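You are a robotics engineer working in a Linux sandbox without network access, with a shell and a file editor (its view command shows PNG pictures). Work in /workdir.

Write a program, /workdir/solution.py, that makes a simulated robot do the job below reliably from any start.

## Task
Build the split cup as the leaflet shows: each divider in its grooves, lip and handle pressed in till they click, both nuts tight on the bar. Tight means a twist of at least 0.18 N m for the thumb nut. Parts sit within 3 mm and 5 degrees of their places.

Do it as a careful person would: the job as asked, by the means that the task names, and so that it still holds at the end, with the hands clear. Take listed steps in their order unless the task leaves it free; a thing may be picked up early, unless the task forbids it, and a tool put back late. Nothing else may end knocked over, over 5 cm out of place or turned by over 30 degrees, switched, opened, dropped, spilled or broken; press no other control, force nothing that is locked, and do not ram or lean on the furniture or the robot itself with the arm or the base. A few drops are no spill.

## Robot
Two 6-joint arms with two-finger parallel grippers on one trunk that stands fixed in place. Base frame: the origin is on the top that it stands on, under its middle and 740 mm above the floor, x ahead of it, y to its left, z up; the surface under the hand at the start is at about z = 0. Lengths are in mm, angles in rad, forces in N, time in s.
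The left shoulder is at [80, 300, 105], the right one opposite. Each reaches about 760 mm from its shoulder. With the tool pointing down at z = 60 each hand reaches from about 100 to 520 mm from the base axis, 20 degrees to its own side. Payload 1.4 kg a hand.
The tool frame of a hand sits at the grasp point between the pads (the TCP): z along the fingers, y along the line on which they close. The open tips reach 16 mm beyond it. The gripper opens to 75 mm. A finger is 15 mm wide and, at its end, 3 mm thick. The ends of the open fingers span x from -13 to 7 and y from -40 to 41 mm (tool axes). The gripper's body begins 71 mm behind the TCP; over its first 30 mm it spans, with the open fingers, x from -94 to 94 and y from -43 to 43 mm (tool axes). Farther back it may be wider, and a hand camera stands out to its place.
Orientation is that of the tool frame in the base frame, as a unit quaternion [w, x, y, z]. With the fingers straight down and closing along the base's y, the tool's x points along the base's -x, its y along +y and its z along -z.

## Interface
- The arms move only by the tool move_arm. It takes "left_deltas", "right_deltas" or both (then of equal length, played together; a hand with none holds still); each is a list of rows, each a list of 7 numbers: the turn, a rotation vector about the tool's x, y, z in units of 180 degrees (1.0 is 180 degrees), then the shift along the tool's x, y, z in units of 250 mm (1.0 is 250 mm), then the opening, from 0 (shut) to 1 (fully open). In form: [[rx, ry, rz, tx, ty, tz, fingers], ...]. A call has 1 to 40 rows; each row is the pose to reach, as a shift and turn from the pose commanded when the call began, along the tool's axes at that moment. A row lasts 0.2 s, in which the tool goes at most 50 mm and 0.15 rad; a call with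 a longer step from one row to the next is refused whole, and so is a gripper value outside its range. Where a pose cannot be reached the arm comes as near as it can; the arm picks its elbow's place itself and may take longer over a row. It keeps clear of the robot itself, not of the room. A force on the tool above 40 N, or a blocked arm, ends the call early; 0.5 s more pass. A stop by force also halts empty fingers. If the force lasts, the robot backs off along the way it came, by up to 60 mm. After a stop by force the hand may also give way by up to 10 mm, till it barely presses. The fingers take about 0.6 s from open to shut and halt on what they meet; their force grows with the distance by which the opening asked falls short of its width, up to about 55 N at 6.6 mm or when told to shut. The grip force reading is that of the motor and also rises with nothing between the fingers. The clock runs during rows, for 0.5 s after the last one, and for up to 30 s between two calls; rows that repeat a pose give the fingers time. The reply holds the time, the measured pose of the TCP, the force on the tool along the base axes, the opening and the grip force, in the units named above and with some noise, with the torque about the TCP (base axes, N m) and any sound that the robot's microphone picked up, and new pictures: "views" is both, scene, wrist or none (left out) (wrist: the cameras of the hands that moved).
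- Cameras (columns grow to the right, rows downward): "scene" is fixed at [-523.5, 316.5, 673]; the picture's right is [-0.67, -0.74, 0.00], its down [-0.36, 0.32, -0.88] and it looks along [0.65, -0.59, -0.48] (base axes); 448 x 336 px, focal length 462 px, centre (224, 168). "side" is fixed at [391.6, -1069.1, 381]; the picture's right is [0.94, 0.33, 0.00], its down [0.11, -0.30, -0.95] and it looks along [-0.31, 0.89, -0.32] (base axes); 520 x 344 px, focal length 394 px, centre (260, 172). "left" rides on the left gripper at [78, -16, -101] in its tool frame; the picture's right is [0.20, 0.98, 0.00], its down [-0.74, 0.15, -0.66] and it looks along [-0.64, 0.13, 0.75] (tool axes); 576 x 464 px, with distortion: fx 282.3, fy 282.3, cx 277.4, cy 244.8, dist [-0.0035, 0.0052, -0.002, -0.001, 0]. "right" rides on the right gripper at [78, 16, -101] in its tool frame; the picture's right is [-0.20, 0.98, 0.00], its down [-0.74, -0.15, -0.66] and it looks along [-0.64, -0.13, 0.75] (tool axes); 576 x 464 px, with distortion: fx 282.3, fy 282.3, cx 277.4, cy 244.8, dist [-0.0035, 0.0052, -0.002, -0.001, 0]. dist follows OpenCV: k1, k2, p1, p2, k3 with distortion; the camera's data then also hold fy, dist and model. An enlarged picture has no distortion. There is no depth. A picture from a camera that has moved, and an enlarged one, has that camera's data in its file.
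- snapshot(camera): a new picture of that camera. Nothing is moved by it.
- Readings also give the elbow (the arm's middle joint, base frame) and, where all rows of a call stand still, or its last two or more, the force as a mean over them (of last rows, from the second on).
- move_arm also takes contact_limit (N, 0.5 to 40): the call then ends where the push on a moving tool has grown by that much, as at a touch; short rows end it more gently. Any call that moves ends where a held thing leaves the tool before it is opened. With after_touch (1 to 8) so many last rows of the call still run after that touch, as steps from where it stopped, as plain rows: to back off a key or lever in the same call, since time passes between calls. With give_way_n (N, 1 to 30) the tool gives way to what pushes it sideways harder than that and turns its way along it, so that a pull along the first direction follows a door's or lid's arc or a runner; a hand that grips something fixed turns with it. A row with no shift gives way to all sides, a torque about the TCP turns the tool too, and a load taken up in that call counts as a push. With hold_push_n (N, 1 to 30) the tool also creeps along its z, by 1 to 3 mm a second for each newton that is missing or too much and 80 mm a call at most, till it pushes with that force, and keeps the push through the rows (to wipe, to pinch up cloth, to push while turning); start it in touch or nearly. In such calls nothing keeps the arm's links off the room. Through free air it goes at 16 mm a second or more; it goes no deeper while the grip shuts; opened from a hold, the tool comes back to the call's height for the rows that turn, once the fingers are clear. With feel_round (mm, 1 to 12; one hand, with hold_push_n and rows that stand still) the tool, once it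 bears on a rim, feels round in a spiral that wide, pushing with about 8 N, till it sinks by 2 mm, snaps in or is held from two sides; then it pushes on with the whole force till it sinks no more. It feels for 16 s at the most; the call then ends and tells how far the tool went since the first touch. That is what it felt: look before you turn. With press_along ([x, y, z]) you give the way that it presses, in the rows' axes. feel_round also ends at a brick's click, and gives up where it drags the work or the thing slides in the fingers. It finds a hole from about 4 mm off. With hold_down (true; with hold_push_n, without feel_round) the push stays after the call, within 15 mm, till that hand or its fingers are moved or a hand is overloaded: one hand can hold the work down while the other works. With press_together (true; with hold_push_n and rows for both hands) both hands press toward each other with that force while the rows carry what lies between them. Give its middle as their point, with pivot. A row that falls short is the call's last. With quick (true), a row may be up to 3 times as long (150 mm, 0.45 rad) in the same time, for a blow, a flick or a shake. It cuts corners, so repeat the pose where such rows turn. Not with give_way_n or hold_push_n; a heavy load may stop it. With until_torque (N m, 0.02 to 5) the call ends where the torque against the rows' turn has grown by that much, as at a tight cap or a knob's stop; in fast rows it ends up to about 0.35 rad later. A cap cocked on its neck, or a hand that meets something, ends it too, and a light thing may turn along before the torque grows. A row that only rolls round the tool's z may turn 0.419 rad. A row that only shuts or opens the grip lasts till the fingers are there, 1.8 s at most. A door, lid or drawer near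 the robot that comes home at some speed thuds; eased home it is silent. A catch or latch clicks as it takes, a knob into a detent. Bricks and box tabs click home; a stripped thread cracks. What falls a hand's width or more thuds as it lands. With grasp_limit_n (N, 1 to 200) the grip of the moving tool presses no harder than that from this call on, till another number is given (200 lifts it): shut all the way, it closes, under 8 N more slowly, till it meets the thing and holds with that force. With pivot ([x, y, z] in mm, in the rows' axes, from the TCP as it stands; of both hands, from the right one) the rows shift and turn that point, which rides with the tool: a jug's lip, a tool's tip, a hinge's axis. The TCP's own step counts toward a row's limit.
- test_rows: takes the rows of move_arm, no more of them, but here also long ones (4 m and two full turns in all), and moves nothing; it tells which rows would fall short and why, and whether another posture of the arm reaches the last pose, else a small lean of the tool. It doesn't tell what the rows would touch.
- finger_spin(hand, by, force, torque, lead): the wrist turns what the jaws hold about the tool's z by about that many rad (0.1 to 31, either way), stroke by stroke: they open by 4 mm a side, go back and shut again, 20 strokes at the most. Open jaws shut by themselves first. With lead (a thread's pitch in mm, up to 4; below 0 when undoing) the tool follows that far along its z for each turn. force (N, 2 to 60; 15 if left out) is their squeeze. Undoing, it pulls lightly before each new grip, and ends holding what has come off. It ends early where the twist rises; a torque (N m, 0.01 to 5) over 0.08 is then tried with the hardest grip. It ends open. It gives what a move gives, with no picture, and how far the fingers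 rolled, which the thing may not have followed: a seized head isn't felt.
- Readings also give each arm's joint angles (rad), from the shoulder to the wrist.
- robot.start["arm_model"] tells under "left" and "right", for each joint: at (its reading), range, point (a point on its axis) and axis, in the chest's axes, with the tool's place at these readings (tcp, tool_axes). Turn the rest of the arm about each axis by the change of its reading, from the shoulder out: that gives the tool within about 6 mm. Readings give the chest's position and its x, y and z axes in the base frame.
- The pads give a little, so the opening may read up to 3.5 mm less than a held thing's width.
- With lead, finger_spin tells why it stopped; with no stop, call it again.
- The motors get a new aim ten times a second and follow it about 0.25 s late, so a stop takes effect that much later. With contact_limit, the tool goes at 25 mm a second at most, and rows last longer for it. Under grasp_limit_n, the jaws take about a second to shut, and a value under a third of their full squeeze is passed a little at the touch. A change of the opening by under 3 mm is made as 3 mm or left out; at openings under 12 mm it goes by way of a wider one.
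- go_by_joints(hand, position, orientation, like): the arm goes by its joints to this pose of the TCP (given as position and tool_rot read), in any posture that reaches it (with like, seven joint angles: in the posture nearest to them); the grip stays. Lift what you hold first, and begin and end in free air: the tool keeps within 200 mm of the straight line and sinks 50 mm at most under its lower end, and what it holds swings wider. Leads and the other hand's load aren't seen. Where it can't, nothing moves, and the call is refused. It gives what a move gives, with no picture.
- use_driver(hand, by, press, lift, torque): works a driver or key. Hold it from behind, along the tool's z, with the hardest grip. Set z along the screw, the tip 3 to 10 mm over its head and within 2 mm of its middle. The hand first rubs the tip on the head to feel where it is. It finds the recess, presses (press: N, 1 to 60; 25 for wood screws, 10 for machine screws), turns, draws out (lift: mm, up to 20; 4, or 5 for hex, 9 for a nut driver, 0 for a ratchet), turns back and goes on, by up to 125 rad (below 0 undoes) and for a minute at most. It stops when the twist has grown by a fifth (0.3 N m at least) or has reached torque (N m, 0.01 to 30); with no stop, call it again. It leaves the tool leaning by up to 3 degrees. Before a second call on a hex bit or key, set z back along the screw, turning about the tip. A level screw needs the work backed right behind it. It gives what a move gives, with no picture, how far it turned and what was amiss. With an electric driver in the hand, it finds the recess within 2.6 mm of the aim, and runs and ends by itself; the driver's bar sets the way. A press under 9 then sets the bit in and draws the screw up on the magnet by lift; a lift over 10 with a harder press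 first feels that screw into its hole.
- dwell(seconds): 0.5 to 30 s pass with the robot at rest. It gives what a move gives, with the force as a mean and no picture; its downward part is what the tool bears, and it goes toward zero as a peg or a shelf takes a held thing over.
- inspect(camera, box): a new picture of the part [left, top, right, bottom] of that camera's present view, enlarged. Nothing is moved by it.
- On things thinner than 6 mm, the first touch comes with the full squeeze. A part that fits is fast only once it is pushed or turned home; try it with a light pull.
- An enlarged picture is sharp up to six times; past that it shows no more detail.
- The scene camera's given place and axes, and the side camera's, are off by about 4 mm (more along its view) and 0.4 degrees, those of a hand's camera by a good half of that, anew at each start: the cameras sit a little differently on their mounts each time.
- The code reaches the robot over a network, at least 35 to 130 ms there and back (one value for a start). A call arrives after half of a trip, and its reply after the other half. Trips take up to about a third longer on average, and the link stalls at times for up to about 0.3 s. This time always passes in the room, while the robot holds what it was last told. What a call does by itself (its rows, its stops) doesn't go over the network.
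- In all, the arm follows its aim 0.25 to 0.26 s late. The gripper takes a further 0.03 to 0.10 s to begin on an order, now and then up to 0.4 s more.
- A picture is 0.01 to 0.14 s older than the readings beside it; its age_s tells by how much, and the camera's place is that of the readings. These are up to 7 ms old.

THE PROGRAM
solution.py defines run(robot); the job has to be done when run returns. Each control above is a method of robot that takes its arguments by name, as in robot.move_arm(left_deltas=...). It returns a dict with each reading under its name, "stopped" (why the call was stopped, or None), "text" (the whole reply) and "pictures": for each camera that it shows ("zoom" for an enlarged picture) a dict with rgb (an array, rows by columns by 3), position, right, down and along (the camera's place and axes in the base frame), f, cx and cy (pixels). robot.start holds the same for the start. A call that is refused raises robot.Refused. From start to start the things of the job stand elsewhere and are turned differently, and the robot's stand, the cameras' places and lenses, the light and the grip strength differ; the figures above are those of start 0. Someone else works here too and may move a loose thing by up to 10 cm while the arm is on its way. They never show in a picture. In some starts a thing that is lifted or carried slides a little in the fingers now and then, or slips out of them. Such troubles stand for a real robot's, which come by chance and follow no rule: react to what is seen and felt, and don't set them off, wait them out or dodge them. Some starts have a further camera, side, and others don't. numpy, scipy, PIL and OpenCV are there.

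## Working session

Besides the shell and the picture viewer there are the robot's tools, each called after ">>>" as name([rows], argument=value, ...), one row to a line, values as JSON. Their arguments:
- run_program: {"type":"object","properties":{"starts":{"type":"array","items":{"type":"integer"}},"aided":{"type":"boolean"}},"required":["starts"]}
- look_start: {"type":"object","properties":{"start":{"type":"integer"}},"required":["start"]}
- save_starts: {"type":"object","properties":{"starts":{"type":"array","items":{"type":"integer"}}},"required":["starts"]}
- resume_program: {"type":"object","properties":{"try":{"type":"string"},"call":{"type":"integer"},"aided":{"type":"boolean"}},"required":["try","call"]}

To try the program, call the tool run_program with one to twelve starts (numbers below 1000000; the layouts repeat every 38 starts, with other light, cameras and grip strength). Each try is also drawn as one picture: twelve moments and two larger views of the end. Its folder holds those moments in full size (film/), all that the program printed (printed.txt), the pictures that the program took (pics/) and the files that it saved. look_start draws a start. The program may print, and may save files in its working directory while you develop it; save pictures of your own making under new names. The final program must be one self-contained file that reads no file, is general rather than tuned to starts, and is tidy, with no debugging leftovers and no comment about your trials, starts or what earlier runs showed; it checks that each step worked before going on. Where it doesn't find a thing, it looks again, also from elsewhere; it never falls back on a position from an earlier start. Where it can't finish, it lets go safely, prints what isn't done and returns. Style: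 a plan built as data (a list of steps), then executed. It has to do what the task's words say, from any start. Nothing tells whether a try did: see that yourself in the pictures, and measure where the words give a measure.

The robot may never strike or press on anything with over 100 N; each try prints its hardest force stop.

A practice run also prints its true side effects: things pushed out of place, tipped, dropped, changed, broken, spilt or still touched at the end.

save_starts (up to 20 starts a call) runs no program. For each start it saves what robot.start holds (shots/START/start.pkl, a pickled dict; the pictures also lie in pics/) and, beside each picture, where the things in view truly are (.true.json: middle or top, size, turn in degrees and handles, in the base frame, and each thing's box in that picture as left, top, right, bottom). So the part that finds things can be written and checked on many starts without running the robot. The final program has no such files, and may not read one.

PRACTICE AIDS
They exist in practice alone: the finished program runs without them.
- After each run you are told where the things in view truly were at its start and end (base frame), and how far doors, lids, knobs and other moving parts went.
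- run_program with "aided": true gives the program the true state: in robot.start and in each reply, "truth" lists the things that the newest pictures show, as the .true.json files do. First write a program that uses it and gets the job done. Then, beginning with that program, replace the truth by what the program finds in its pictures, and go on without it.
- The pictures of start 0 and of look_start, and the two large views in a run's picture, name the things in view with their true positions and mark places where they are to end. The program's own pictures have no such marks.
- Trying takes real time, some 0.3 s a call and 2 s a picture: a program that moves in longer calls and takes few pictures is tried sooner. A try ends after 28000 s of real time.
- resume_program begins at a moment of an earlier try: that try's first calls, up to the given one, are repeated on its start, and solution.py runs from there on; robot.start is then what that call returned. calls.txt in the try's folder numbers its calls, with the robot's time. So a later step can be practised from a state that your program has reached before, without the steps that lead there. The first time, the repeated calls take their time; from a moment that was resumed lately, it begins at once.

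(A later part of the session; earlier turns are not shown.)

```bash
cd /workdir && cat src/bench.py
```

```text
from parts import *

# ---------------------------------------------------------------- knowing what stands where

CARRY_HEIGHT = 140.0
SEEN = 0.6


def slid_in_fingers(view, kind, expected, blockers):
    """The best match for a part that may have slid and swung between the pads."""
    slack, best = (0.12, 8, 12, 8, 0.12, 8 if kind is THUMB_NUT else 0.12), Match(expected)
    for swing in np.radians([0, -15, 15, -30, 30, -45, 45]):
        guess = swung(expected, apply(view.hand, (0, 0, TIP)), swing * expected[:3, 0])
        rough = max((view.fit(kind.shape, guess @ shifted(0, y, z), slack, blockers, (4, 2.5, 1.5, 1, 0.5), guess)
                     for y in (-8, 0, 8) for z in (7, 0, -7, -14, -21)), key=Match.evidence)
        best = max(best, view.fit(kind.shape, rough.place, slack, blockers, (1, 0.5, 0.3), guess), key=Match.evidence)
        if best.quality > 0.75:
            break
    return best


class Bench:
    """The fixtures and parts found so far, each where it was last seen."""

    def __init__(self, arm):
        self.arm = arm
        self.views, self.last_round = [], []
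        self.frames = {"table": np.eye(4)}
        self.parts = []
        self.moved = set()

    def frame(self, holder):
        return self.arm.pose if holder == "hand" else self.frames[holder]

    def place(self, part):
        return self.frame(part.holder) @ part.rest

    def hand_over(self, part, holder, place=None):
        part.rest, part.holder = inverse(self.frame(holder)) @ (self.place(part) if place is None else place), holder

    @property
    def held(self):
        return next((part for part in self.parts if part.holder == "hand"), None)

    def things(self, without=None):
        fixtures = [(shape, self.frames[name]) for name, shape in FIXTURES.items() if name in self.frames and name != without]
        return fixtures + [(part.kind.shape, self.place(part)) for part in self.parts if part is not without and not part.missing]

    # ---- getting about

    def lowest_point(self):
        """The lowest point of the hand or of what it holds, in the tool's axes."""
        return self.held.rest[:3, 3] if self.held else np.array([0, 0, TIP])

    def aloft(self, target):
        """A pose straight over the target, from which the hand and its load pass over everything."""
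        points = np.array([(0, 0, TIP), *(apply(self.held.rest, self.held.kind.shape.corners) if self.held else ())])
        return shifted(z=max(0.0, CARRY_HEIGHT - apply(target, points)[:, 2].min())) @ target

    def rise(self):
        self.arm.glide(self.aloft(self.arm.goal_pose), self.lowest_point(), 12)
        if self.arm.adrift:
            self.arm.anchor()

    def travel(self, target, opening=None):
        """Go up, across and down to a pose."""
        self.rise()
        self.arm.swing_to(self.arm.reachable_joints(self.aloft(target), self.lowest_point()), opening)
        self.arm.lower(target, self.lowest_point())

    # ---- looking

    def sight_fixture(self, view, name, learn=False):
        calibration, shape = self.arm.calibration, FIXTURES[name]
        match = view.locate(shape, calibration.place(name), (2, 2, 2, 0.6, 0.6, 0.6), self.things(name))
        dbg("  fixture", name, match.quality, g6(self.frames[name] @ pose(shape.middle), match.place @ pose(shape.middle)))  #DBG
        if match.quality < 0.45:
            self.moved.add(name)
            raise Trouble(f"the {name} isn't where it was")
        seen = inverse(view.camera) @ match.place
        if learn:
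            calibration.learn(name, shape, view, match.place)
        self.frames[name] = calibration.posed(view).camera @ seen

    def sight_resting(self, view, part, reach=5):
        """Whether the view shows the part about where it was thought to rest."""
        play = (0.7, 1, 2, 1.5, 0.7, part.kind.play[5]) if part.holder == "cup" else part.kind.play
        match = view.locate(part.kind.shape, self.place(part), play, self.things(part), reach)
        dbg("  resting", part.kind.name, match.quality, g6(self.place(part), match.place))  #DBG
        if match.quality > SEEN:
            self.hand_over(part, part.holder, match.place)
        return match.quality > SEEN

    def sight_held(self, view, part):
        """Whether the view shows the part between the fingers, where it may have slid."""
        shape, expected, blockers = part.kind.shape, self.arm.pose @ part.gripped, self.things(part)
        match = view.locate(shape, expected, (0.3, 0.7, 0.7, 0.7, 0.3, 0.3), blockers, reach=0, tries=1)
        slid = slid_in_fingers(view, part.kind, expected, blockers)
        dbg("  held", part.kind.name, match.quality, t6(expected, match.place), "slid", slid.quality, t6(expected, slid.place))  #DBG
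        strayed = np.linalg.norm(apply(match.place, shape.middle) - apply(expected, shape.middle)) > 1.5
        if slid.quality > max(match.quality + (-0.02 if strayed else 0.06), SEEN):
            match, part.gripped = slid, inverse(self.arm.pose) @ slid.place
            dbg("  SLID")  #DBG
        if match.quality > SEEN:
            self.hand_over(part, "hand", match.place)
        return match.quality > SEEN

    def keep(self, views):
        self.views, self.last_round = self.views + views, views
        return views

    def look_over(self, place, turn):
        """A whole picture from high over a place, along its x axis turned by that much (degrees) or the other way."""
        chain = self.arm.chain
        bearing = chain.bearing(place[:3, 3])
        heading = bearing + (heading_of(place) + turn - bearing + 90) % 180 - 90
        spot = place[:3, 3] - apply(turned(z=heading), (30, 0, 0))
        spot = chain.around(chain.bearing(spot), np.clip(chain.reach(spot), 145, 430), SURVEY_HEIGHT)
        self.travel(self.aloft(pointing_down(spot, heading)), 0 if self.held else 3)
        self.arm.come_to_rest()
        self.views.append(self.arm.look())
        return self.views[-1]

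    def likely_places(self, name, shape, headings, views, centre=None):
        """The two free places on the table, within reach, where the views most likely show a shape."""
        def possible(guess):
            return 85 < self.arm.chain.reach(guess.place[:3, 3]) < 540 and self.room_round(apply(guess.place, [(0, 0, 3)]), name)[0] > 1

        matches, places = [], []
        for view in views:
            middle, radius = (view.ground_point(view.pictures[0].centre, 0), 330) if centre is None else (centre, 130)
            for guess in islice(filter(possible, view.search(shape, np.eye(4), middle, radius, headings)), 4):
                match = view.locate(shape, guess.place, (3, 3, 1.5, 0.7, 0.7, headings.step), reach=0, tries=1)
                matches.append(Match(match.place, match.quality * guess.quality))
        for match in sorted(matches, key=lambda match: -match.quality):
            if all(np.linalg.norm((match.place - place)[:2, 3]) > 12 for place in places):
                places.append(match.place)
        return places[:2]

    def find(self, name, shape, headings, last_seen=None):
        """A close view of a shape that rests on the table, and its place. Looks round anew if need be."""
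        across = 90 * (np.ptp(shape.corners[:, 0]) > np.ptp(shape.corners[:, 1]))
        views = self.last_round if last_seen is None else [self.look_over(last_seen, across)]
        for ring in (None, *SURVEY_RINGS):
            if ring:
                self.rise()
                views = self.keep(look_round(self.arm, *ring, max(SURVEY_HEIGHT, CARRY_HEIGHT + self.lowest_point()[2])))
            for rough in self.likely_places(name, shape, headings, views):
                sightings = []
                for place in self.likely_places(name, shape, headings, [self.look_over(rough, across)], rough[:3, 3]):
                    view = self.arm.look(apply(place, shape.corners))
                    match = view.locate(shape, place, (3, 3, 2, 0.7, 0.7, headings.step), self.things(name))
                    in_view = match.length / len(shape.seen_from(apply(inverse(place), view.camera[:3, 3])))
                    dbg("  find", name, match.quality, in_view, match.place[:3, 3], heading_of(match.place))  #DBG
                    sightings.append((match.quality * min(1, in_view + 0.15), view, match.place))
                quality, view, place = max(sightings, key=lambda sighting: sighting[0], default=(0, None, None))
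                if quality > SEEN:
                    return view, place
        raise Trouble(f"the {name} isn't to be seen")

    def find_fixture(self, name):
        shape, headings = FIXTURE_SEARCHES[name]
        if name in self.frames:
            view, place = self.find(name, FIXTURES[name], headings, self.frames[name])
            self.arm.calibration.forget(name)
            if name == "rack" and place[:3, 0] @ self.frames[name][:3, 0] < 0:
                place = place @ turned(z=180)
        else:
            view, place = self.find(name, shape, headings)
        seen = inverse(view.camera) @ place
        self.arm.calibration.learn(name, FIXTURES[name], view, place)
        self.frames[name] = self.arm.calibration.posed(view).camera @ seen
        self.moved.discard(name)
        return view

    def find_loose(self, kind, last_seen=None):
        span, step = 360 // len(kind.turns), 2 if len(kind.turns) <= 2 else 10
        return self.find(kind.name, kind.shape, range(0, span, step), last_seen)[1]

    # ---- room for the hand

    def seen_bare(self, spots):
        """Which spots on the table some view shows to be bare."""
        bare = np.zeros(len(spots), bool)
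        for view in self.views[-24:]:
            picture, seen = view.pictures[0], apply(inverse(view.camera), spots)
            table = np.median(picture.soft[:picture.size[1] // 2:12, ::12], axis=(0, 1))
            red, green, blue = (sample(picture.soft, picture.project(seen)[None])[0] / table).T
            # Light and shade make the table darker, warmer or cooler, but not greener or pinker.
            plain = (green > 0.45) & (np.abs(red - blue) < 0.2 * green) & (np.abs(red + blue - 2 * green) < 0.05 * green)
            bare |= plain & picture.holds(seen) & view.unblocked(spots)
        return bare

    def room_round(self, points, without=None):
        return np.min([shape.distance(apply(inverse(place), points)) for shape, place in self.things(without)], axis=0)

    def room_for_hand(self, hand, opening, part):
        solid = hand_shape(opening, with_camera=True)
        robot = [(TRUNK, np.eye(4)), (SHOULDER, pose(self.arm.chain.foot))]
        edges = np.vstack([apply(place, shape.points) for shape, place in self.things(part) + robot])
        return min(solid.distance(apply(inverse(hand), edges)).min(), self.room_round(apply(hand, solid.corners), part).min())

    def crowding(self, hand, part):
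        """How much the hand, coming down to a part, is hemmed in by known things and by unknown ones."""
        body = apply(hand, [(x, y, -68) for x in np.linspace(-100, 100, 13) for y in (-50, -30, 0, 30, 50)])
        spots = body * [1, 1, 0]
        unknown = (body[:, 2] < CARRY_HEIGHT) & (self.room_round(spots + [0, 0, 3]) > 12) & ~self.seen_bare(spots)
        room = min(self.room_for_hand(shifted(z=height) @ hand, part.kind.opening, part) for height in (0, 25, 50, 75))
        return unknown.sum() + 3 * max(0, 8 - room) + 100 * (room < 0)

    def bare_spot(self):
        """The spot in easy reach with the most bare table round it."""
        patch = np.vstack([ring(radius, 0) for radius in (15, 35, 55, 75, 95)])

        def bareness(spot):
            return (self.seen_bare(spot + patch) & (self.room_round(spot + patch + [0, 0, 3], self.held) > 5)).mean()

        return max((self.arm.chain.around(bearing, reach, 0) for reach in (240, 280, 200, 320, 170)
                    for bearing in range(-80, 90, 10)), key=bareness)

    def way_out(self, part):
        """A shift that lifts a held part just off the table and takes it from under what overhangs it."""
        points, best = apply(self.place(part), part.kind.shape.points[::3]), (-np.inf, None)
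        for distance, direction in [(0, 0), *product((15, 30, 45, 60), range(0, 360, 30))]:
            shift = apply(turned(z=direction), (distance, 0, 7))
            rising = np.vstack([points + shift + [0, 0, z] for z in range(0, 110, 12)])
            room = min(self.room_round(rising, part).min(),
                       *(self.room_for_hand(pose(shift * share) @ self.arm.pose, round(self.arm.opening), part) for share in (0.5, 1)))
            if room > best[0] + 1:
                best = room, shift
            if room > 6:
                break
        dbg("  way out", *best)  #DBG
        return best[1]
```

```bash
cd /workdir && cat src/plan.py src/parts.py
```

```text
from job import *

# ---------------------------------------------------------------- the plan

ATTEMPTS = 6


@dataclass
class Step:
    aim: str
    action: callable
    arguments: tuple = ()


def fit(bench, kind, method, rest):
    """Put a part of that kind on the cup."""
    part, seat = next(part for part in bench.parts if part.kind is kind and not part.fitted), Seat("cup", rest)
    for name in sorted(bench.moved):
        bench.find_fixture(name)
    if part.missing:
        find_again(bench, part, seat)
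    method(bench, part, seat)
    part.fitted = True


def groove(number):
    return shifted(number * GROOVE_PITCH, 0, FLOOR)


def stud(side):
    return shifted(side * STUD_X, 0, POST_TOP + BAR_HEIGHT)


PLAN = [
    Step("find the cup", find_cup),
    Step("find the dividers", find_dividers),
    Step("slide in the wide divider", fit, (WIDE_DIVIDER, slide_in, groove(0))),
    Step("slide in the first medium divider", fit, (MEDIUM_DIVIDER, slide_in, groove(1))),
    Step("slide in the second medium divider", fit, (MEDIUM_DIVIDER, slide_in, groove(-1))),
    Step("slide in the first narrow divider", fit, (NARROW_DIVIDER, slide_in, groove(2))),
    Step("slide in the second narrow divider", fit, (NARROW_DIVIDER, slide_in, groove(-2))),
    Step("find the lip and the handle", find_lip_and_handle),
    Step("click in the lip", fit, (POURING_LIP, click_in, shifted(0, -63.9, 50.2))),
    Step("click in the handle", fit, (CUP_HANDLE, click_in, shifted(0, 67.1, 47))),
    Step("find the bar", find_on_table, (CLAMP_BAR,)),
    Step("lay the bar over the studs", fit, (CLAMP_BAR, slide_in, shifted(z=POST_TOP) @ turned(z=90))),
    Step("find the first nut", find_on_table, (THUMB_NUT,)),
    Step("find the second nut", find_on_table, (THUMB_NUT,)),
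    Step("screw the first nut tight", fit, (THUMB_NUT, screw_on, stud(1))),
    Step("screw the second nut tight", fit, (THUMB_NUT, screw_on, stud(-1))),
]


def recover(bench):
    """After a trouble: keep hold of a part that is still in hand, else open the fingers; then go up."""
    arm, part = bench.arm, bench.held
    arm.come_to_rest()
    if part and not grips(arm, part.kind):
        bench.hand_over(part, "table")
        part.missing = True
    if not bench.held and arm.asked_opening == 0:
        arm.set_opening(arm.opening + 9)
    bench.rise()


def carry_out(bench, step):
    """Try a step till it has worked. Tells whether it has."""
    bench.arm.sounds.clear()
    for attempt in range(ATTEMPTS):
        dbg("STEP", step.aim, attempt)  #DBG
        try:
            if attempt:
                recover(bench)
            if attempt in (2, 4):
                put_back(bench)
            step.action(bench, *step.arguments)
            return True
        except Trouble as trouble:
            print(f"Trying to {step.aim}: {trouble}.")
            dbg("TROUBLE", trouble); trouble_pictures(bench)  #DBG
    return False


def stand_clear(bench):
    bench.travel(pointing_down(bench.arm.chain.around(-40, 205, SURVEY_HEIGHT), -40))


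CLOSING = [Step("put back what is in hand", put_back), Step("empty the hand", lay_aside),
           Step("take the hand clear", stand_clear)]


def run(robot):
    bench = Bench(Arm(robot))
    remaining = list(PLAN)
    while remaining and carry_out(bench, remaining[0]):
        remaining.pop(0)
    for step in [Step("free the hand", recover)] * bool(remaining) + CLOSING:
        carry_out(bench, step)
    print("Not done: " + "; ".join(step.aim for step in remaining) + "." if remaining else "The split cup is built.")
from survey import *

# ---------------------------------------------------------------- the parts, and how each is handled


@dataclass(eq=False)
class Kind:
    """A kind of part. Poses and points are in the part's own axes."""
    name: str
    shape: Shape
    home: str          # what holds it to begin with
    turns: tuple       # turns about its z (degrees) that leave it looking the same
    holds: list        # poses in which the hand may take it
    width: float       # of what lies between the fingers
    opening: float     # of the fingers while they come and go
    feet: list         # points that go in first
    travel: float      # from the first touch down to its seat
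    entry: float       # how far past the first touch it is sure to be started
    play: tuple        # how far it may lie from where it is thought to rest (mm, degrees)

    @property
    def started(self):
        return self.travel - self.entry


@dataclass(eq=False)
class Seat:
    """A place for a part: a pose in the axes of a fixture or of the table."""
    holder: str
    rest: np.ndarray


@dataclass(eq=False)
class Part:
    """A part, and its pose in the axes of what holds it: a fixture, the table or the hand."""
    kind: Kind
    holder: str
    rest: np.ndarray
    source: Seat = None         # where it was taken from
    gripped: np.ndarray = None  # its pose in the hand when it was taken, or last slid
    failed_holds: tuple = ()    # poses in which the hand didn't get hold of it
    missing: bool = False       # it has left the place where it was last seen
    fitted: bool = False


def pinch(y, z, lean=0):
    """The hand closing along x with its tips at (0, y, z), leaning toward its camera (degrees)."""
    return shifted(0, y, z) @ turned(x=lean) @ pointing_down((0, 0, TIP), 90)


def divider_kind(name, shape):
    end = shape.corners[:, 1].max()
    return Kind(f"{name} divider", shape, "rack", (0, 180), [pinch(-7, 50)], 2.3, 14, [(0, end, 0), (0, -end, 0)],
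                RIM - FLOOR, 5, (1, 2, 1, 0.7, 1.5, 0.7))


WIDE_DIVIDER, MEDIUM_DIVIDER = divider_kind("wide", WIDE), divider_kind("medium", MEDIUM)
NARROW_DIVIDER = divider_kind("narrow", NARROW)
DIVIDERS = (WIDE_DIVIDER, MEDIUM_DIVIDER, MEDIUM_DIVIDER, NARROW_DIVIDER, NARROW_DIVIDER)
POURING_LIP = Kind("lip", LIP, "stand", (0,),
                   [pinch(-6, 22, 15), *(turned(z=180) @ pinch(-1, 23, lean) for lean in (-8, -15, -22))],
                   40.5, 52, [(10, 0, 0), (-10, 0, 0)], 21, 5, (1, 1, 1, 2, 1, 1))
CUP_HANDLE = Kind("handle", HANDLE, "stand", (0,), [pinch(21, 17, lean) for lean in (12, 22)],
                  15.3, 27, [(4, 0, 0), (-4, 0, 0)], 25, 5, (1, 1, 1, 2, 1, 1))
CLAMP_BAR = Kind("bar", BAR, "table", (0, 180),
                 [pinch(y, z, lean) for z, lean in ((1.5, 0), (1.5, 15), (3, -15), (2.5, 30), (5, -30))
                  for y in (-9, 6, -24, 20, -38, 33, 46, -52, 58)],
                 21.7, 33, [(0, STUD_X, 0), (0, -STUD_X, 0)], STUD_TOP - POST_TOP, 5, (3, 3, 1.5, 0.7, 0.7, 3))
THUMB_NUT = Kind("nut", NUT, "table", tuple(range(0, 360, 30)), [pinch(-3, 1.5)], 28.1, 39, [(0, 0, 0)],
                 STUD_TOP - POST_TOP - BAR_HEIGHT, -1.2, (3, 3, 1.5, 0.7, 0.7, 8))
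FIXTURES = {"cup": CUP, "rack": RACK, "stand": STAND}
FIXTURE_SEARCHES = {"cup": (CUP, range(0, 360, 3)), "rack": (FULL_RACK, range(0, 180, 3)),
                    "stand": (FULL_STAND, range(0, 360, 4))}
```

```bash
cd /workdir && cat src/arm.py src/vision.py
```

```text
from calibration import *

# ---------------------------------------------------------------- moving and looking

FULL_OPENING = 75.0
JOINT_LAG = np.array([0.003, 0.003, 0.0045, 0.005, 0.004, 0.004])
JOINT_STIFFNESS = np.array([80.0, 80.0, 80.0, 10.0, 10.0, 10.0])


class Trouble(Exception):
    """Something did not go as it should."""


class Arm:
    """The right arm. Poses are true ones, in the calibration's world."""

    def __init__(self, robot):
        self.robot = robot
        self.chain = Chain(robot.start)
        self.calibration = Calibration(self.chain)
        self.lens = Picture(robot.start["pictures"]["right"])
        self.sounds = []
        self.note(robot.start)
        self.goal = self.joints
        self.lead = np.zeros(6)
        self.asked_opening = FULL_OPENING
        self.adrift = True

    def note(self, reply):
        w, x, y, z = reply["right_tool_rot"]
        rough = np.array(reply["right_joint angles"])[MOVING_JOINTS]
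        fine = self.chain.solve(pose(reply["right_position"], Rotation.from_quat([x, y, z, w]).as_matrix()), rough)
        self.joints = rough if fine is None else fine
        self.opening = reply["right_opening"]
        self.force = np.array(reply.get("right_mean force", reply["right_wrist_force"]))
        self.torque = np.array(reply["right_torque"])
        self.sounds.append(reply.get("heard") or "")
        self.reply = reply  #DBG
        extra = {k: v for k, v in reply.items() if not k.startswith(("left", "right_", "chest", "right joints allow")) and k not in ("time", "text", "pictures", "truth", "arm_model") and v is not None}  #DBG
        if extra: dbg("  >>", extra)  #DBG

    def heard(self, *words):
        return any(word in sound for word in words for sound in self.sounds)

    @property
    def pose(self):
        return self.calibration.hand(self.joints)

    @property
    def goal_pose(self):
        return self.calibration.hand(self.goal)

    def joints_for(self, target, pivot=(0, 0, TIP), near=None):
        """Joints for a pose, or None. Where the wrist can't bend that far, the tool leans about the pivot."""
        joints = self.chain.solve(target, self.chain.posture_for(target) if near is None else near,
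                                  self.calibration.hand, pivot, self.chain.high[WRIST_PITCH] - 1.1 * LIMIT_MARGIN)
        return joints if self.chain.allows(joints) else None

    def reachable_joints(self, target, pivot=(0, 0, TIP), near=None):
        joints = self.joints_for(target, pivot, near)
        if joints is None:
            raise Trouble("a place is out of the arm's reach")
        return joints

    def command(self, control, **arguments):
        try:
            reply = getattr(self.robot, control)(**arguments)
            self.note(reply)
            fault = reply["stopped"] or ("out of reach" in reply["text"] and "the arm fell short of a place")
        except self.robot.Refused as refusal:
            fault = f"a move was refused: {refusal}"
        if fault:
            self.goal, self.lead, self.adrift = self.joints, np.zeros(6), True
            raise Trouble(fault)

    def anchor(self):
        """Give the arm its present goal outright, so that later rows start from a known pose."""
        target = self.chain.tool(self.goal)
        x, y, z, w = Rotation.from_matrix(target[:3, :3]).as_quat().tolist()
        self.command("go_by_joints", hand="right", position=target[:3, 3].tolist(), orientation=[w, x, y, z],
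                     like=np.insert(self.goal, 2, 0).tolist())
        self.lead, self.adrift = np.zeros(6), False

    def play(self, goals, opening=None, leads=None):
        """Run through joint goals, a row each, leading each joint by its lag."""
        self.asked_opening = self.asked_opening if opening is None else opening
        goals = list(zip(goals, [None] * len(goals) if leads is None else leads))
        while goals:
            origin, rows = inverse(self.chain.tool(self.goal + self.lead)), []
            while goals and len(rows) < 40 and (not rows or np.linalg.norm(rows[-1][:3]) < 0.85):
                goal, lead = goals.pop(0)
                led = np.clip(self.lead + 1.5 * (goal - self.goal), np.minimum(-JOINT_LAG, 0.9 * self.lead),
                              np.maximum(JOINT_LAG, 0.9 * self.lead)) if lead is None else lead
                self.goal, self.lead = goal, np.clip(goal + led, self.chain.low + 0.004, self.chain.high - 0.004) - goal
                twist = twist_of(origin @ self.chain.tool(self.goal + self.lead))
                rows.append(np.r_[twist[3:] / np.pi, twist[:3] / 250, self.asked_opening / FULL_OPENING].tolist())
            self.command("move_arm", right_deltas=rows)

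    def line_to(self, target, pivot=(0, 0, TIP), step=20.0):
        """Joint goals that take the pivot straight to where it is at the target."""
        goals = [self.goal]
        here, there = self.calibration.hand(goals[0]) @ pose(pivot), target @ pose(pivot)
        gap = gap_between(here, there)
        count = int(max(np.linalg.norm(gap[:3]) / step, np.linalg.norm(gap[3:]) / 0.1)) + 1
        for k in range(1, count + 1):
            goals.append(self.reachable_joints(between(here, there, k / count) @ inverse(pose(pivot)), pivot, goals[-1]))
        return goals[1:]

    def glide(self, target, pivot=(0, 0, TIP), step=20.0):
        self.play(self.line_to(target, pivot, step))

    def lower(self, target, pivot=(0, 0, TIP)):
        """Glide down in short stages, and stop where the hand is held up."""
        goals = self.line_to(target, pivot, 4)
        for first in range(0, len(goals), 3):
            self.play(goals[first:first + 3])
            if (apply(self.pose, pivot) - apply(self.goal_pose, pivot))[2] > 5:
                dbg("  HELD UP", g6(self.goal_pose, self.pose))  #DBG
                raise Trouble("the hand met something on its way down")

    def swing_to(self, joints, opening=None):
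        """Turn all joints evenly to new angles, easing in and out."""
        change = np.abs(joints - self.goal)
        count = int((change[0] + change[4] + change[5] + 1.5 * change[1:4].max()) / 0.1) + 2
        speeds = np.minimum(np.minimum(np.arange(1, count + 1), np.arange(count, 0, -1)), 3)
        shares = np.cumsum(speeds) / speeds.sum()
        self.play(self.goal + shares[:, None] * (joints - self.goal), opening)

    def settle(self, target, points, tolerance, tries=8):
        """Work against the joints' friction till the points (tool axes) are over their places. Tells the miss."""
        points = np.atleast_2d(points)
        goal = self.reachable_joints(target, points.mean(0), self.goal)
        wanted = apply(self.calibration.hand(goal), points)
        if np.abs(goal - self.goal).max() > 0.008:
            self.glide(target, points.mean(0), 5)
        self.goal, self.lead = goal, self.goal + self.lead - goal
        for attempt in range(tries + 1):
            miss = np.linalg.norm((wanted - apply(self.pose, points)) * [1, 1, 0.4], axis=1).max()
            if miss < tolerance or attempt == tries:
                dbg("  settle", attempt, miss)  #DBG
                return miss
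            self.play([goal], leads=[np.clip(self.lead + 0.8 * (goal - self.joints), -0.025, 0.025)])

    def bear_down(self, force, point):
        """Wind up the joints so that the point (tool axes) presses straight down with that force (N)."""
        heights = apply(self.goal_pose, point)[2] - (self.calibration.hand(self.goal + 1e-3 * np.eye(6)) @ [*point, 1])[:, 2]
        lead = heights * force / JOINT_STIFFNESS
        count = int(np.abs(lead - self.lead).max() / 0.012) + 2
        self.play([self.goal] * count, leads=np.linspace(self.lead, lead, count + 1)[1:])

    def set_opening(self, opening):
        self.play([self.goal] * 3, opening, [self.lead] * 3)

    def come_to_rest(self):
        self.set_opening(self.asked_opening)

    def blank_view(self):
        return self.calibration.posed(View([], self.joints, self.opening))

    def look(self, *subjects):
        """A view with a close picture of each set of points, or else with the camera's whole picture."""
        view = self.blank_view()
        for points in subjects:
            pixels = self.lens.project(apply(inverse(view.camera), points))
            low, high = (pixels.min(0) - 14).clip(0, self.lens.size), (pixels.max(0) + 14).clip(0, self.lens.size)
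            half = self.lens.size * np.clip(((high - low) / self.lens.size).max(), 0.2, 1) / 2
            middle = ((low + high) / 2).clip(half, self.lens.size - half)
            frame = np.r_[middle - half, middle + half].round().astype(int).tolist()
            view.pictures.append(Picture(self.robot.inspect(camera="right", box=frame)["pictures"]["zoom"]))
        if not subjects:
            view.pictures.append(Picture(self.robot.snapshot(camera="right")["pictures"]["right"]))
        return view
from models import *

# ---------------------------------------------------------------- finding shapes in pictures

EDGE_DIRECTIONS = 8


class Picture:
    """A picture with its lens. Points are given in the camera's axes."""

    def __init__(self, data):
        self.rgb = np.ascontiguousarray(data["rgb"], np.uint8)
        self.size = np.array(self.rgb.shape[1::-1])
        self.focal = np.array([data["f"], data.get("fy", data["f"])])
        self.centre = np.array([data["cx"], data["cy"]]) - 0.5
        self.distortion = data.get("dist")
        self.tones = cv2.GaussianBlur(20 * np.sqrt(self.rgb.astype(np.float32) + 10), (0, 0), 0.6)
        self.soft = cv2.blur(self.rgb, (7, 7))
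        self.slopes = slope_tensor(self.tones)
        self.grain = max(1.5, 1.8 * np.sqrt(np.quantile(self.slopes[::4, ::4, ::2].sum(-1), 0.35)))

    def project(self, points):
        flat = points[..., :2] / np.maximum(points[..., 2:], 1)
        if self.distortion is not None:
            k1, k2, p1, p2, k3 = self.distortion
            x, y = flat[..., 0].clip(-2, 2), flat[..., 1].clip(-2, 2)
            r = x * x + y * y
            flat = flat * (1 + r * (k1 + r * (k2 + r * k3)))[..., None] + np.stack(
                [2 * p1 * x * y + p2 * (r + 2 * x * x), p1 * (r + 2 * y * y) + 2 * p2 * x * y], -1)
        return flat * self.focal + self.centre

    def ray(self, pixel):
        return unit(np.r_[(np.asarray(pixel) - self.centre) / self.focal, 1])

    def holds(self, points, border=3):
        pixels = self.project(points)
        return (points[..., 2] > 20) & ((pixels > border) & (pixels < self.size - 1 - border)).all(-1)

    def nearest_edges(self, pixels, normals, reach):
        """How far along each normal the likeliest edge lies (pixels), and whether there is one."""
        steps = np.arange(-np.ceil(2.5 * reach) - 1, np.ceil(2.5 * reach) + 2)
        slopes = sample(self.slopes, pixels[:, None] + steps[:, None] * normals[:, None])
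        across, along = slopes_for(slopes, normals[:, :1], normals[:, 1:])
        inner = across[:, 1:-1]
        peaks = (inner >= across[:, :-2]) & (inner > across[:, 2:]) & (inner > self.grain)
        peaks &= inner > 1.7 * along[:, 1:-1]
        best = (peaks * np.sqrt(inner) * np.exp(-0.5 * (steps[1:-1] / reach) ** 2)).argmax(1)
        rows = np.arange(len(best))
        before, top, after = (across[rows, best + k] for k in range(3))
        fraction = 0.5 * (before - after) / np.minimum(before - 2 * top + after, -1e-6)
        return steps[best + 1] + fraction.clip(-0.5, 0.5), peaks[rows, best]


def sample(image, pixels):
    return cv2.remap(image, pixels.astype(np.float32), None, cv2.INTER_LINEAR, borderMode=cv2.BORDER_REPLICATE)


def slope_tensor(tones):
    x, y = cv2.Sobel(tones, -1, 1, 0) / 8, cv2.Sobel(tones, -1, 0, 1) / 8
    return np.dstack([(x * x).sum(-1), (x * y).sum(-1), (y * y).sum(-1)])


def slopes_for(tensor, x, y):
    """The change of colour along a direction, and at right angles to it."""
    across = tensor[..., 0] * x * x + 2 * tensor[..., 1] * x * y + tensor[..., 2] * y * y
    return np.sqrt(across.clip(0)), np.sqrt((tensor[..., 0] + tensor[..., 2] - across).clip(0))


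def edge_maps(tensor, strong):
    """For each direction of the normal, how clearly an edge runs near each pixel (0 to 1)."""
    maps = []
    for angle in np.arange(EDGE_DIRECTIONS) * np.pi / EDGE_DIRECTIONS:
        across, along = slopes_for(tensor, float(np.cos(angle)), float(np.sin(angle)))
        clear = ((across - 1.5 * along) / (across + strong)).clip(0).astype(np.float32)
        maps.append(cv2.GaussianBlur(cv2.dilate(clear, np.ones((2, 2), np.uint8)), (0, 0), 1.0))
    return maps


def direction_index(normals):
    return np.round(np.arctan2(normals[:, 1], normals[:, 0]) / np.pi * EDGE_DIRECTIONS).astype(int) % EDGE_DIRECTIONS


@dataclass
class Match:
    """Where a shape was found, and what share of its edges in view showed there."""
    place: np.ndarray
    quality: float = 0.0
    length: int = 0

    def evidence(self):
        return (self.quality - 0.4) * self.length


def best_of(matches):
    return max(matches, key=lambda match: match.quality)


@dataclass
class View:
    """Pictures taken from one pose of the hand. Blockers are pairs of a shape and its place."""
    pictures: list
    joints: np.ndarray
    opening: float
    hand: np.ndarray = None
    camera: np.ndarray = None
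    own_fingers_hide: bool = True
    maps: list = None

    def unblocked(self, points, blockers=()):
        clear = np.ones(len(points), bool)
        grown = [(shape, place, 0.3) for shape, place in blockers]
        if self.own_fingers_hide:
            grown.append((hand_shape(round(self.opening)), self.hand, 0.8))
        for shape, place, margin in grown:
            into = inverse(place)
            clear[clear] = ~shape.hides(apply(into, self.camera[:3, 3]), apply(into, points[clear]), margin)
        return clear

    def showing(self, shape, place, blockers=()):
        chosen = shape.seen_from(apply(inverse(place), self.camera[:3, 3]))
        return chosen[self.unblocked(apply(place, shape.points[chosen]), blockers)]

    def drawn(self, shape, place, chosen, picture):
        """Those of the chosen edge points that fall in the picture, their pixels and normals."""
        seen = inverse(self.camera) @ place
        chosen = chosen[picture.holds(apply(seen, shape.points[chosen]))]
        pixels = picture.project(apply(seen, shape.points[chosen]))
        along = unit(picture.project(apply(seen, shape.points[chosen] + 0.1 * shape.directions[chosen])) - pixels)
        return chosen, pixels, along[:, ::-1] * [-1, 1]

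    def ground_point(self, pixel, height):
        ray = self.camera[:3, :3] @ self.pictures[0].ray(pixel)
        return self.camera[:3, 3] + ray * (height - self.camera[2, 3]) / min(ray[2], -0.05)

    def slide_onto_edges(self, shape, place, reach, blockers=()):
        """The shape moved sideways in the first picture, by up to reach (mm), to where most edges agree."""
        picture = self.pictures[0]
        _, pixels, normals = self.drawn(shape, place, self.showing(shape, place, blockers), picture)
        if len(pixels) < 12:
            return Match(place)
        self.maps = self.maps or edge_maps(picture.slopes, 2 * picture.grain)
        distance = np.linalg.norm(apply(place, shape.middle) - self.camera[:3, 3])
        span = int(reach * picture.focal[0] / distance) + 1
        scores, directions = np.zeros((2 * span + 1, 2 * span + 1)), direction_index(normals)
        for direction in np.unique(directions):
            padded = np.pad(self.maps[direction], span)
            for u, v in pixels[directions == direction].round().astype(int):
                scores += padded[v:v + 2 * span + 1, u:u + 2 * span + 1]
        shift = np.array(np.unravel_index(scores.argmax(), scores.shape))[::-1] - span
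        move = (picture.ray(pixels.mean(0) + shift) - picture.ray(pixels.mean(0))) * distance
        return Match(pose(self.camera[:3, :3] @ move) @ place, scores.max() / len(pixels), len(pixels))

    def fit(self, shape, start, slack, blockers=(), reaches=(2, 1, 0.5), expected=None):
        """Pull a shape onto the edges near it.

        The slack tells how far it may lie from where it is expected: three shifts (mm) and three
        turns about its middle (degrees), in its own axes.
        """
        middle = pose(shape.middle)
        place, expected = start @ middle, (start if expected is None else expected) @ middle
        stiffness = np.diag(np.r_[slack[:3], np.radians(slack[3:])] ** -2.0)
        visible = self.showing(shape, start, blockers)
        for reach in reaches:
            pairs = [self.paired(shape, place @ inverse(middle), visible, picture, reach) for picture in self.pictures]
            points, planes, found, pixel_size = (np.concatenate(column) for column in zip(*pairs))
            if found.sum() < 8:
                return Match(start)
            points, scale = points - shape.middle, np.maximum(0.5 * reach, 0.5 * pixel_size)
            for _ in range(5):
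                seen = inverse(self.camera) @ place
                misses, normals = (apply(seen, points) * planes).sum(1), planes @ seen[:3, :3]
                jacobian = np.c_[normals, np.cross(points, normals)]
                weighted = jacobian.T * (0.2 * found / (scale + misses ** 2 / scale) ** 2)
                pull = stiffness @ twist_of(inverse(place) @ expected) - weighted @ misses
                place = place @ nudge(np.linalg.solve(stiffness + weighted @ jacobian, pull))
        agreeing = found * np.exp(-(misses / np.maximum(0.6, pixel_size)) ** 2)
        return Match(place @ inverse(middle), agreeing.mean(), len(found))

    def paired(self, shape, place, visible, picture, reach):
        """Edge points, each with the plane through the camera in which its edge was seen."""
        chosen, pixels, normals = self.drawn(shape, place, visible, picture)
        if not len(chosen):
            return np.zeros((0, 3)), np.zeros((0, 3)), np.zeros(0, bool), np.zeros(0)
        points = apply(inverse(self.camera) @ place, shape.points[chosen])
        pixel_size = points[:, 2] / picture.focal[0]
        offsets, found = picture.nearest_edges(pixels, normals, max(1.2, reach / pixel_size.mean()))
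        flat = points[:, :2] / points[:, 2:] + normals * offsets[:, None] / picture.focal
        return shape.points[chosen], unit(np.c_[normals, -(normals * flat).sum(1)]), found, pixel_size

    def locate(self, shape, expected, slack, blockers=(), reach=6, tries=4):
        """The best of several fits from places round the expected one."""
        chance = np.random.default_rng(0)
        spread = np.r_[slack[:3], np.radians(slack[3:])]
        middle = pose(shape.middle)
        starts = [expected]
        for attempt in range(tries):
            varied = expected @ middle @ nudge(chance.normal(size=6) * spread * min(attempt, 0.7)) @ inverse(middle)
            starts.append(self.slide_onto_edges(shape, varied, reach, blockers).place if reach else varied)
        best = best_of(self.fit(shape, start, slack, blockers, (2.5, 1.5, 1, 0.5), expected) for start in starts)
        return self.fit(shape, best.place, slack, blockers, (1, 0.5, 0.3), expected)

    def from_above(self, grid, height):
        """The picture laid onto a level plane, and where on that plane it shows anything."""
        points = np.dstack([*grid, np.full_like(grid[0], height)])
        seen = apply(inverse(self.camera), points)
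        valid = self.pictures[0].holds(seen)
        valid[valid] = self.unblocked(points[valid])
        valid = cv2.erode(valid.astype(np.uint8), np.ones((5, 5), np.uint8))
        return sample(self.pictures[0].tones, self.pictures[0].project(seen)), valid

    def search(self, shape, rest, centre, radius, headings, step=2.0):
        """Yields places of a shape that rests, turned to any of the headings, near the centre; the likeliest first."""
        level = shape.seen_from(apply(inverse(rest), (3, 2, 3000)))
        level = level[np.abs(shape.directions[level] @ rest[2, :3]) < 0.3]
        level = level[np.linspace(0, len(level) - 1, min(len(level), 160)).astype(int)]
        points, directions = apply(rest, shape.points[level]), shape.directions[level] @ rest[:3, :3].T
        layers = np.round(points[:, 2] / 3) * 3
        span, border = int(radius / step), int(np.linalg.norm(points[:, :2], axis=1).max() / step) + 2
        ticks = np.arange(-span - border, span + border + 1) * step
        grid, maps = np.meshgrid(centre[0] + ticks, centre[1] + ticks), {}
        for height in np.unique(layers):
            tones, valid = self.from_above(grid, height)
            # An edge counts for less amid many others.
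            maps[height] = [edges - 0.6 * cv2.GaussianBlur(edges, (0, 0), 7)
                            for edges in edge_maps(slope_tensor(tones) * valid[..., None], 3 * self.pictures[0].grain)]
        best, best_heading = np.zeros((2, 2 * span + 1, 2 * span + 1), np.float32)
        for heading in headings:
            cells = (apply(turned(z=heading), points)[:, :2] / step).round().astype(int) + border
            scores = np.zeros_like(best)
            for (u, v), height, index in zip(cells, layers, direction_index(apply(turned(z=heading + 90), directions))):
                scores += maps[height][index][v:v + 2 * span + 1, u:u + 2 * span + 1]
            best_heading[scores > best] = heading
            best = np.maximum(best, scores)
        while best.max() > 0.1 * len(points):
            v, u = np.unravel_index(best.argmax(), best.shape)
            place = shifted(centre[0] + (u - span) * step, centre[1] + (v - span) * step) @ turned(z=best_heading[v, u])
            yield Match(place @ rest, best[v, u] / len(points))
            cv2.circle(best, (int(u), int(v)), 7, 0, -1)


def hue_mask(rgb, low, high, saturation):
    """Pixels with a hue (degrees) in the range and at least that saturation (0 to 1)."""
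    hsv = cv2.cvtColor(cv2.GaussianBlur(rgb, (0, 0), 1).astype(np.float32) / 255, cv2.COLOR_RGB2HSV)
    return ((hsv[..., 0] > low) & (hsv[..., 0] < high) & (hsv[..., 1] > saturation)).astype(np.uint8)
```

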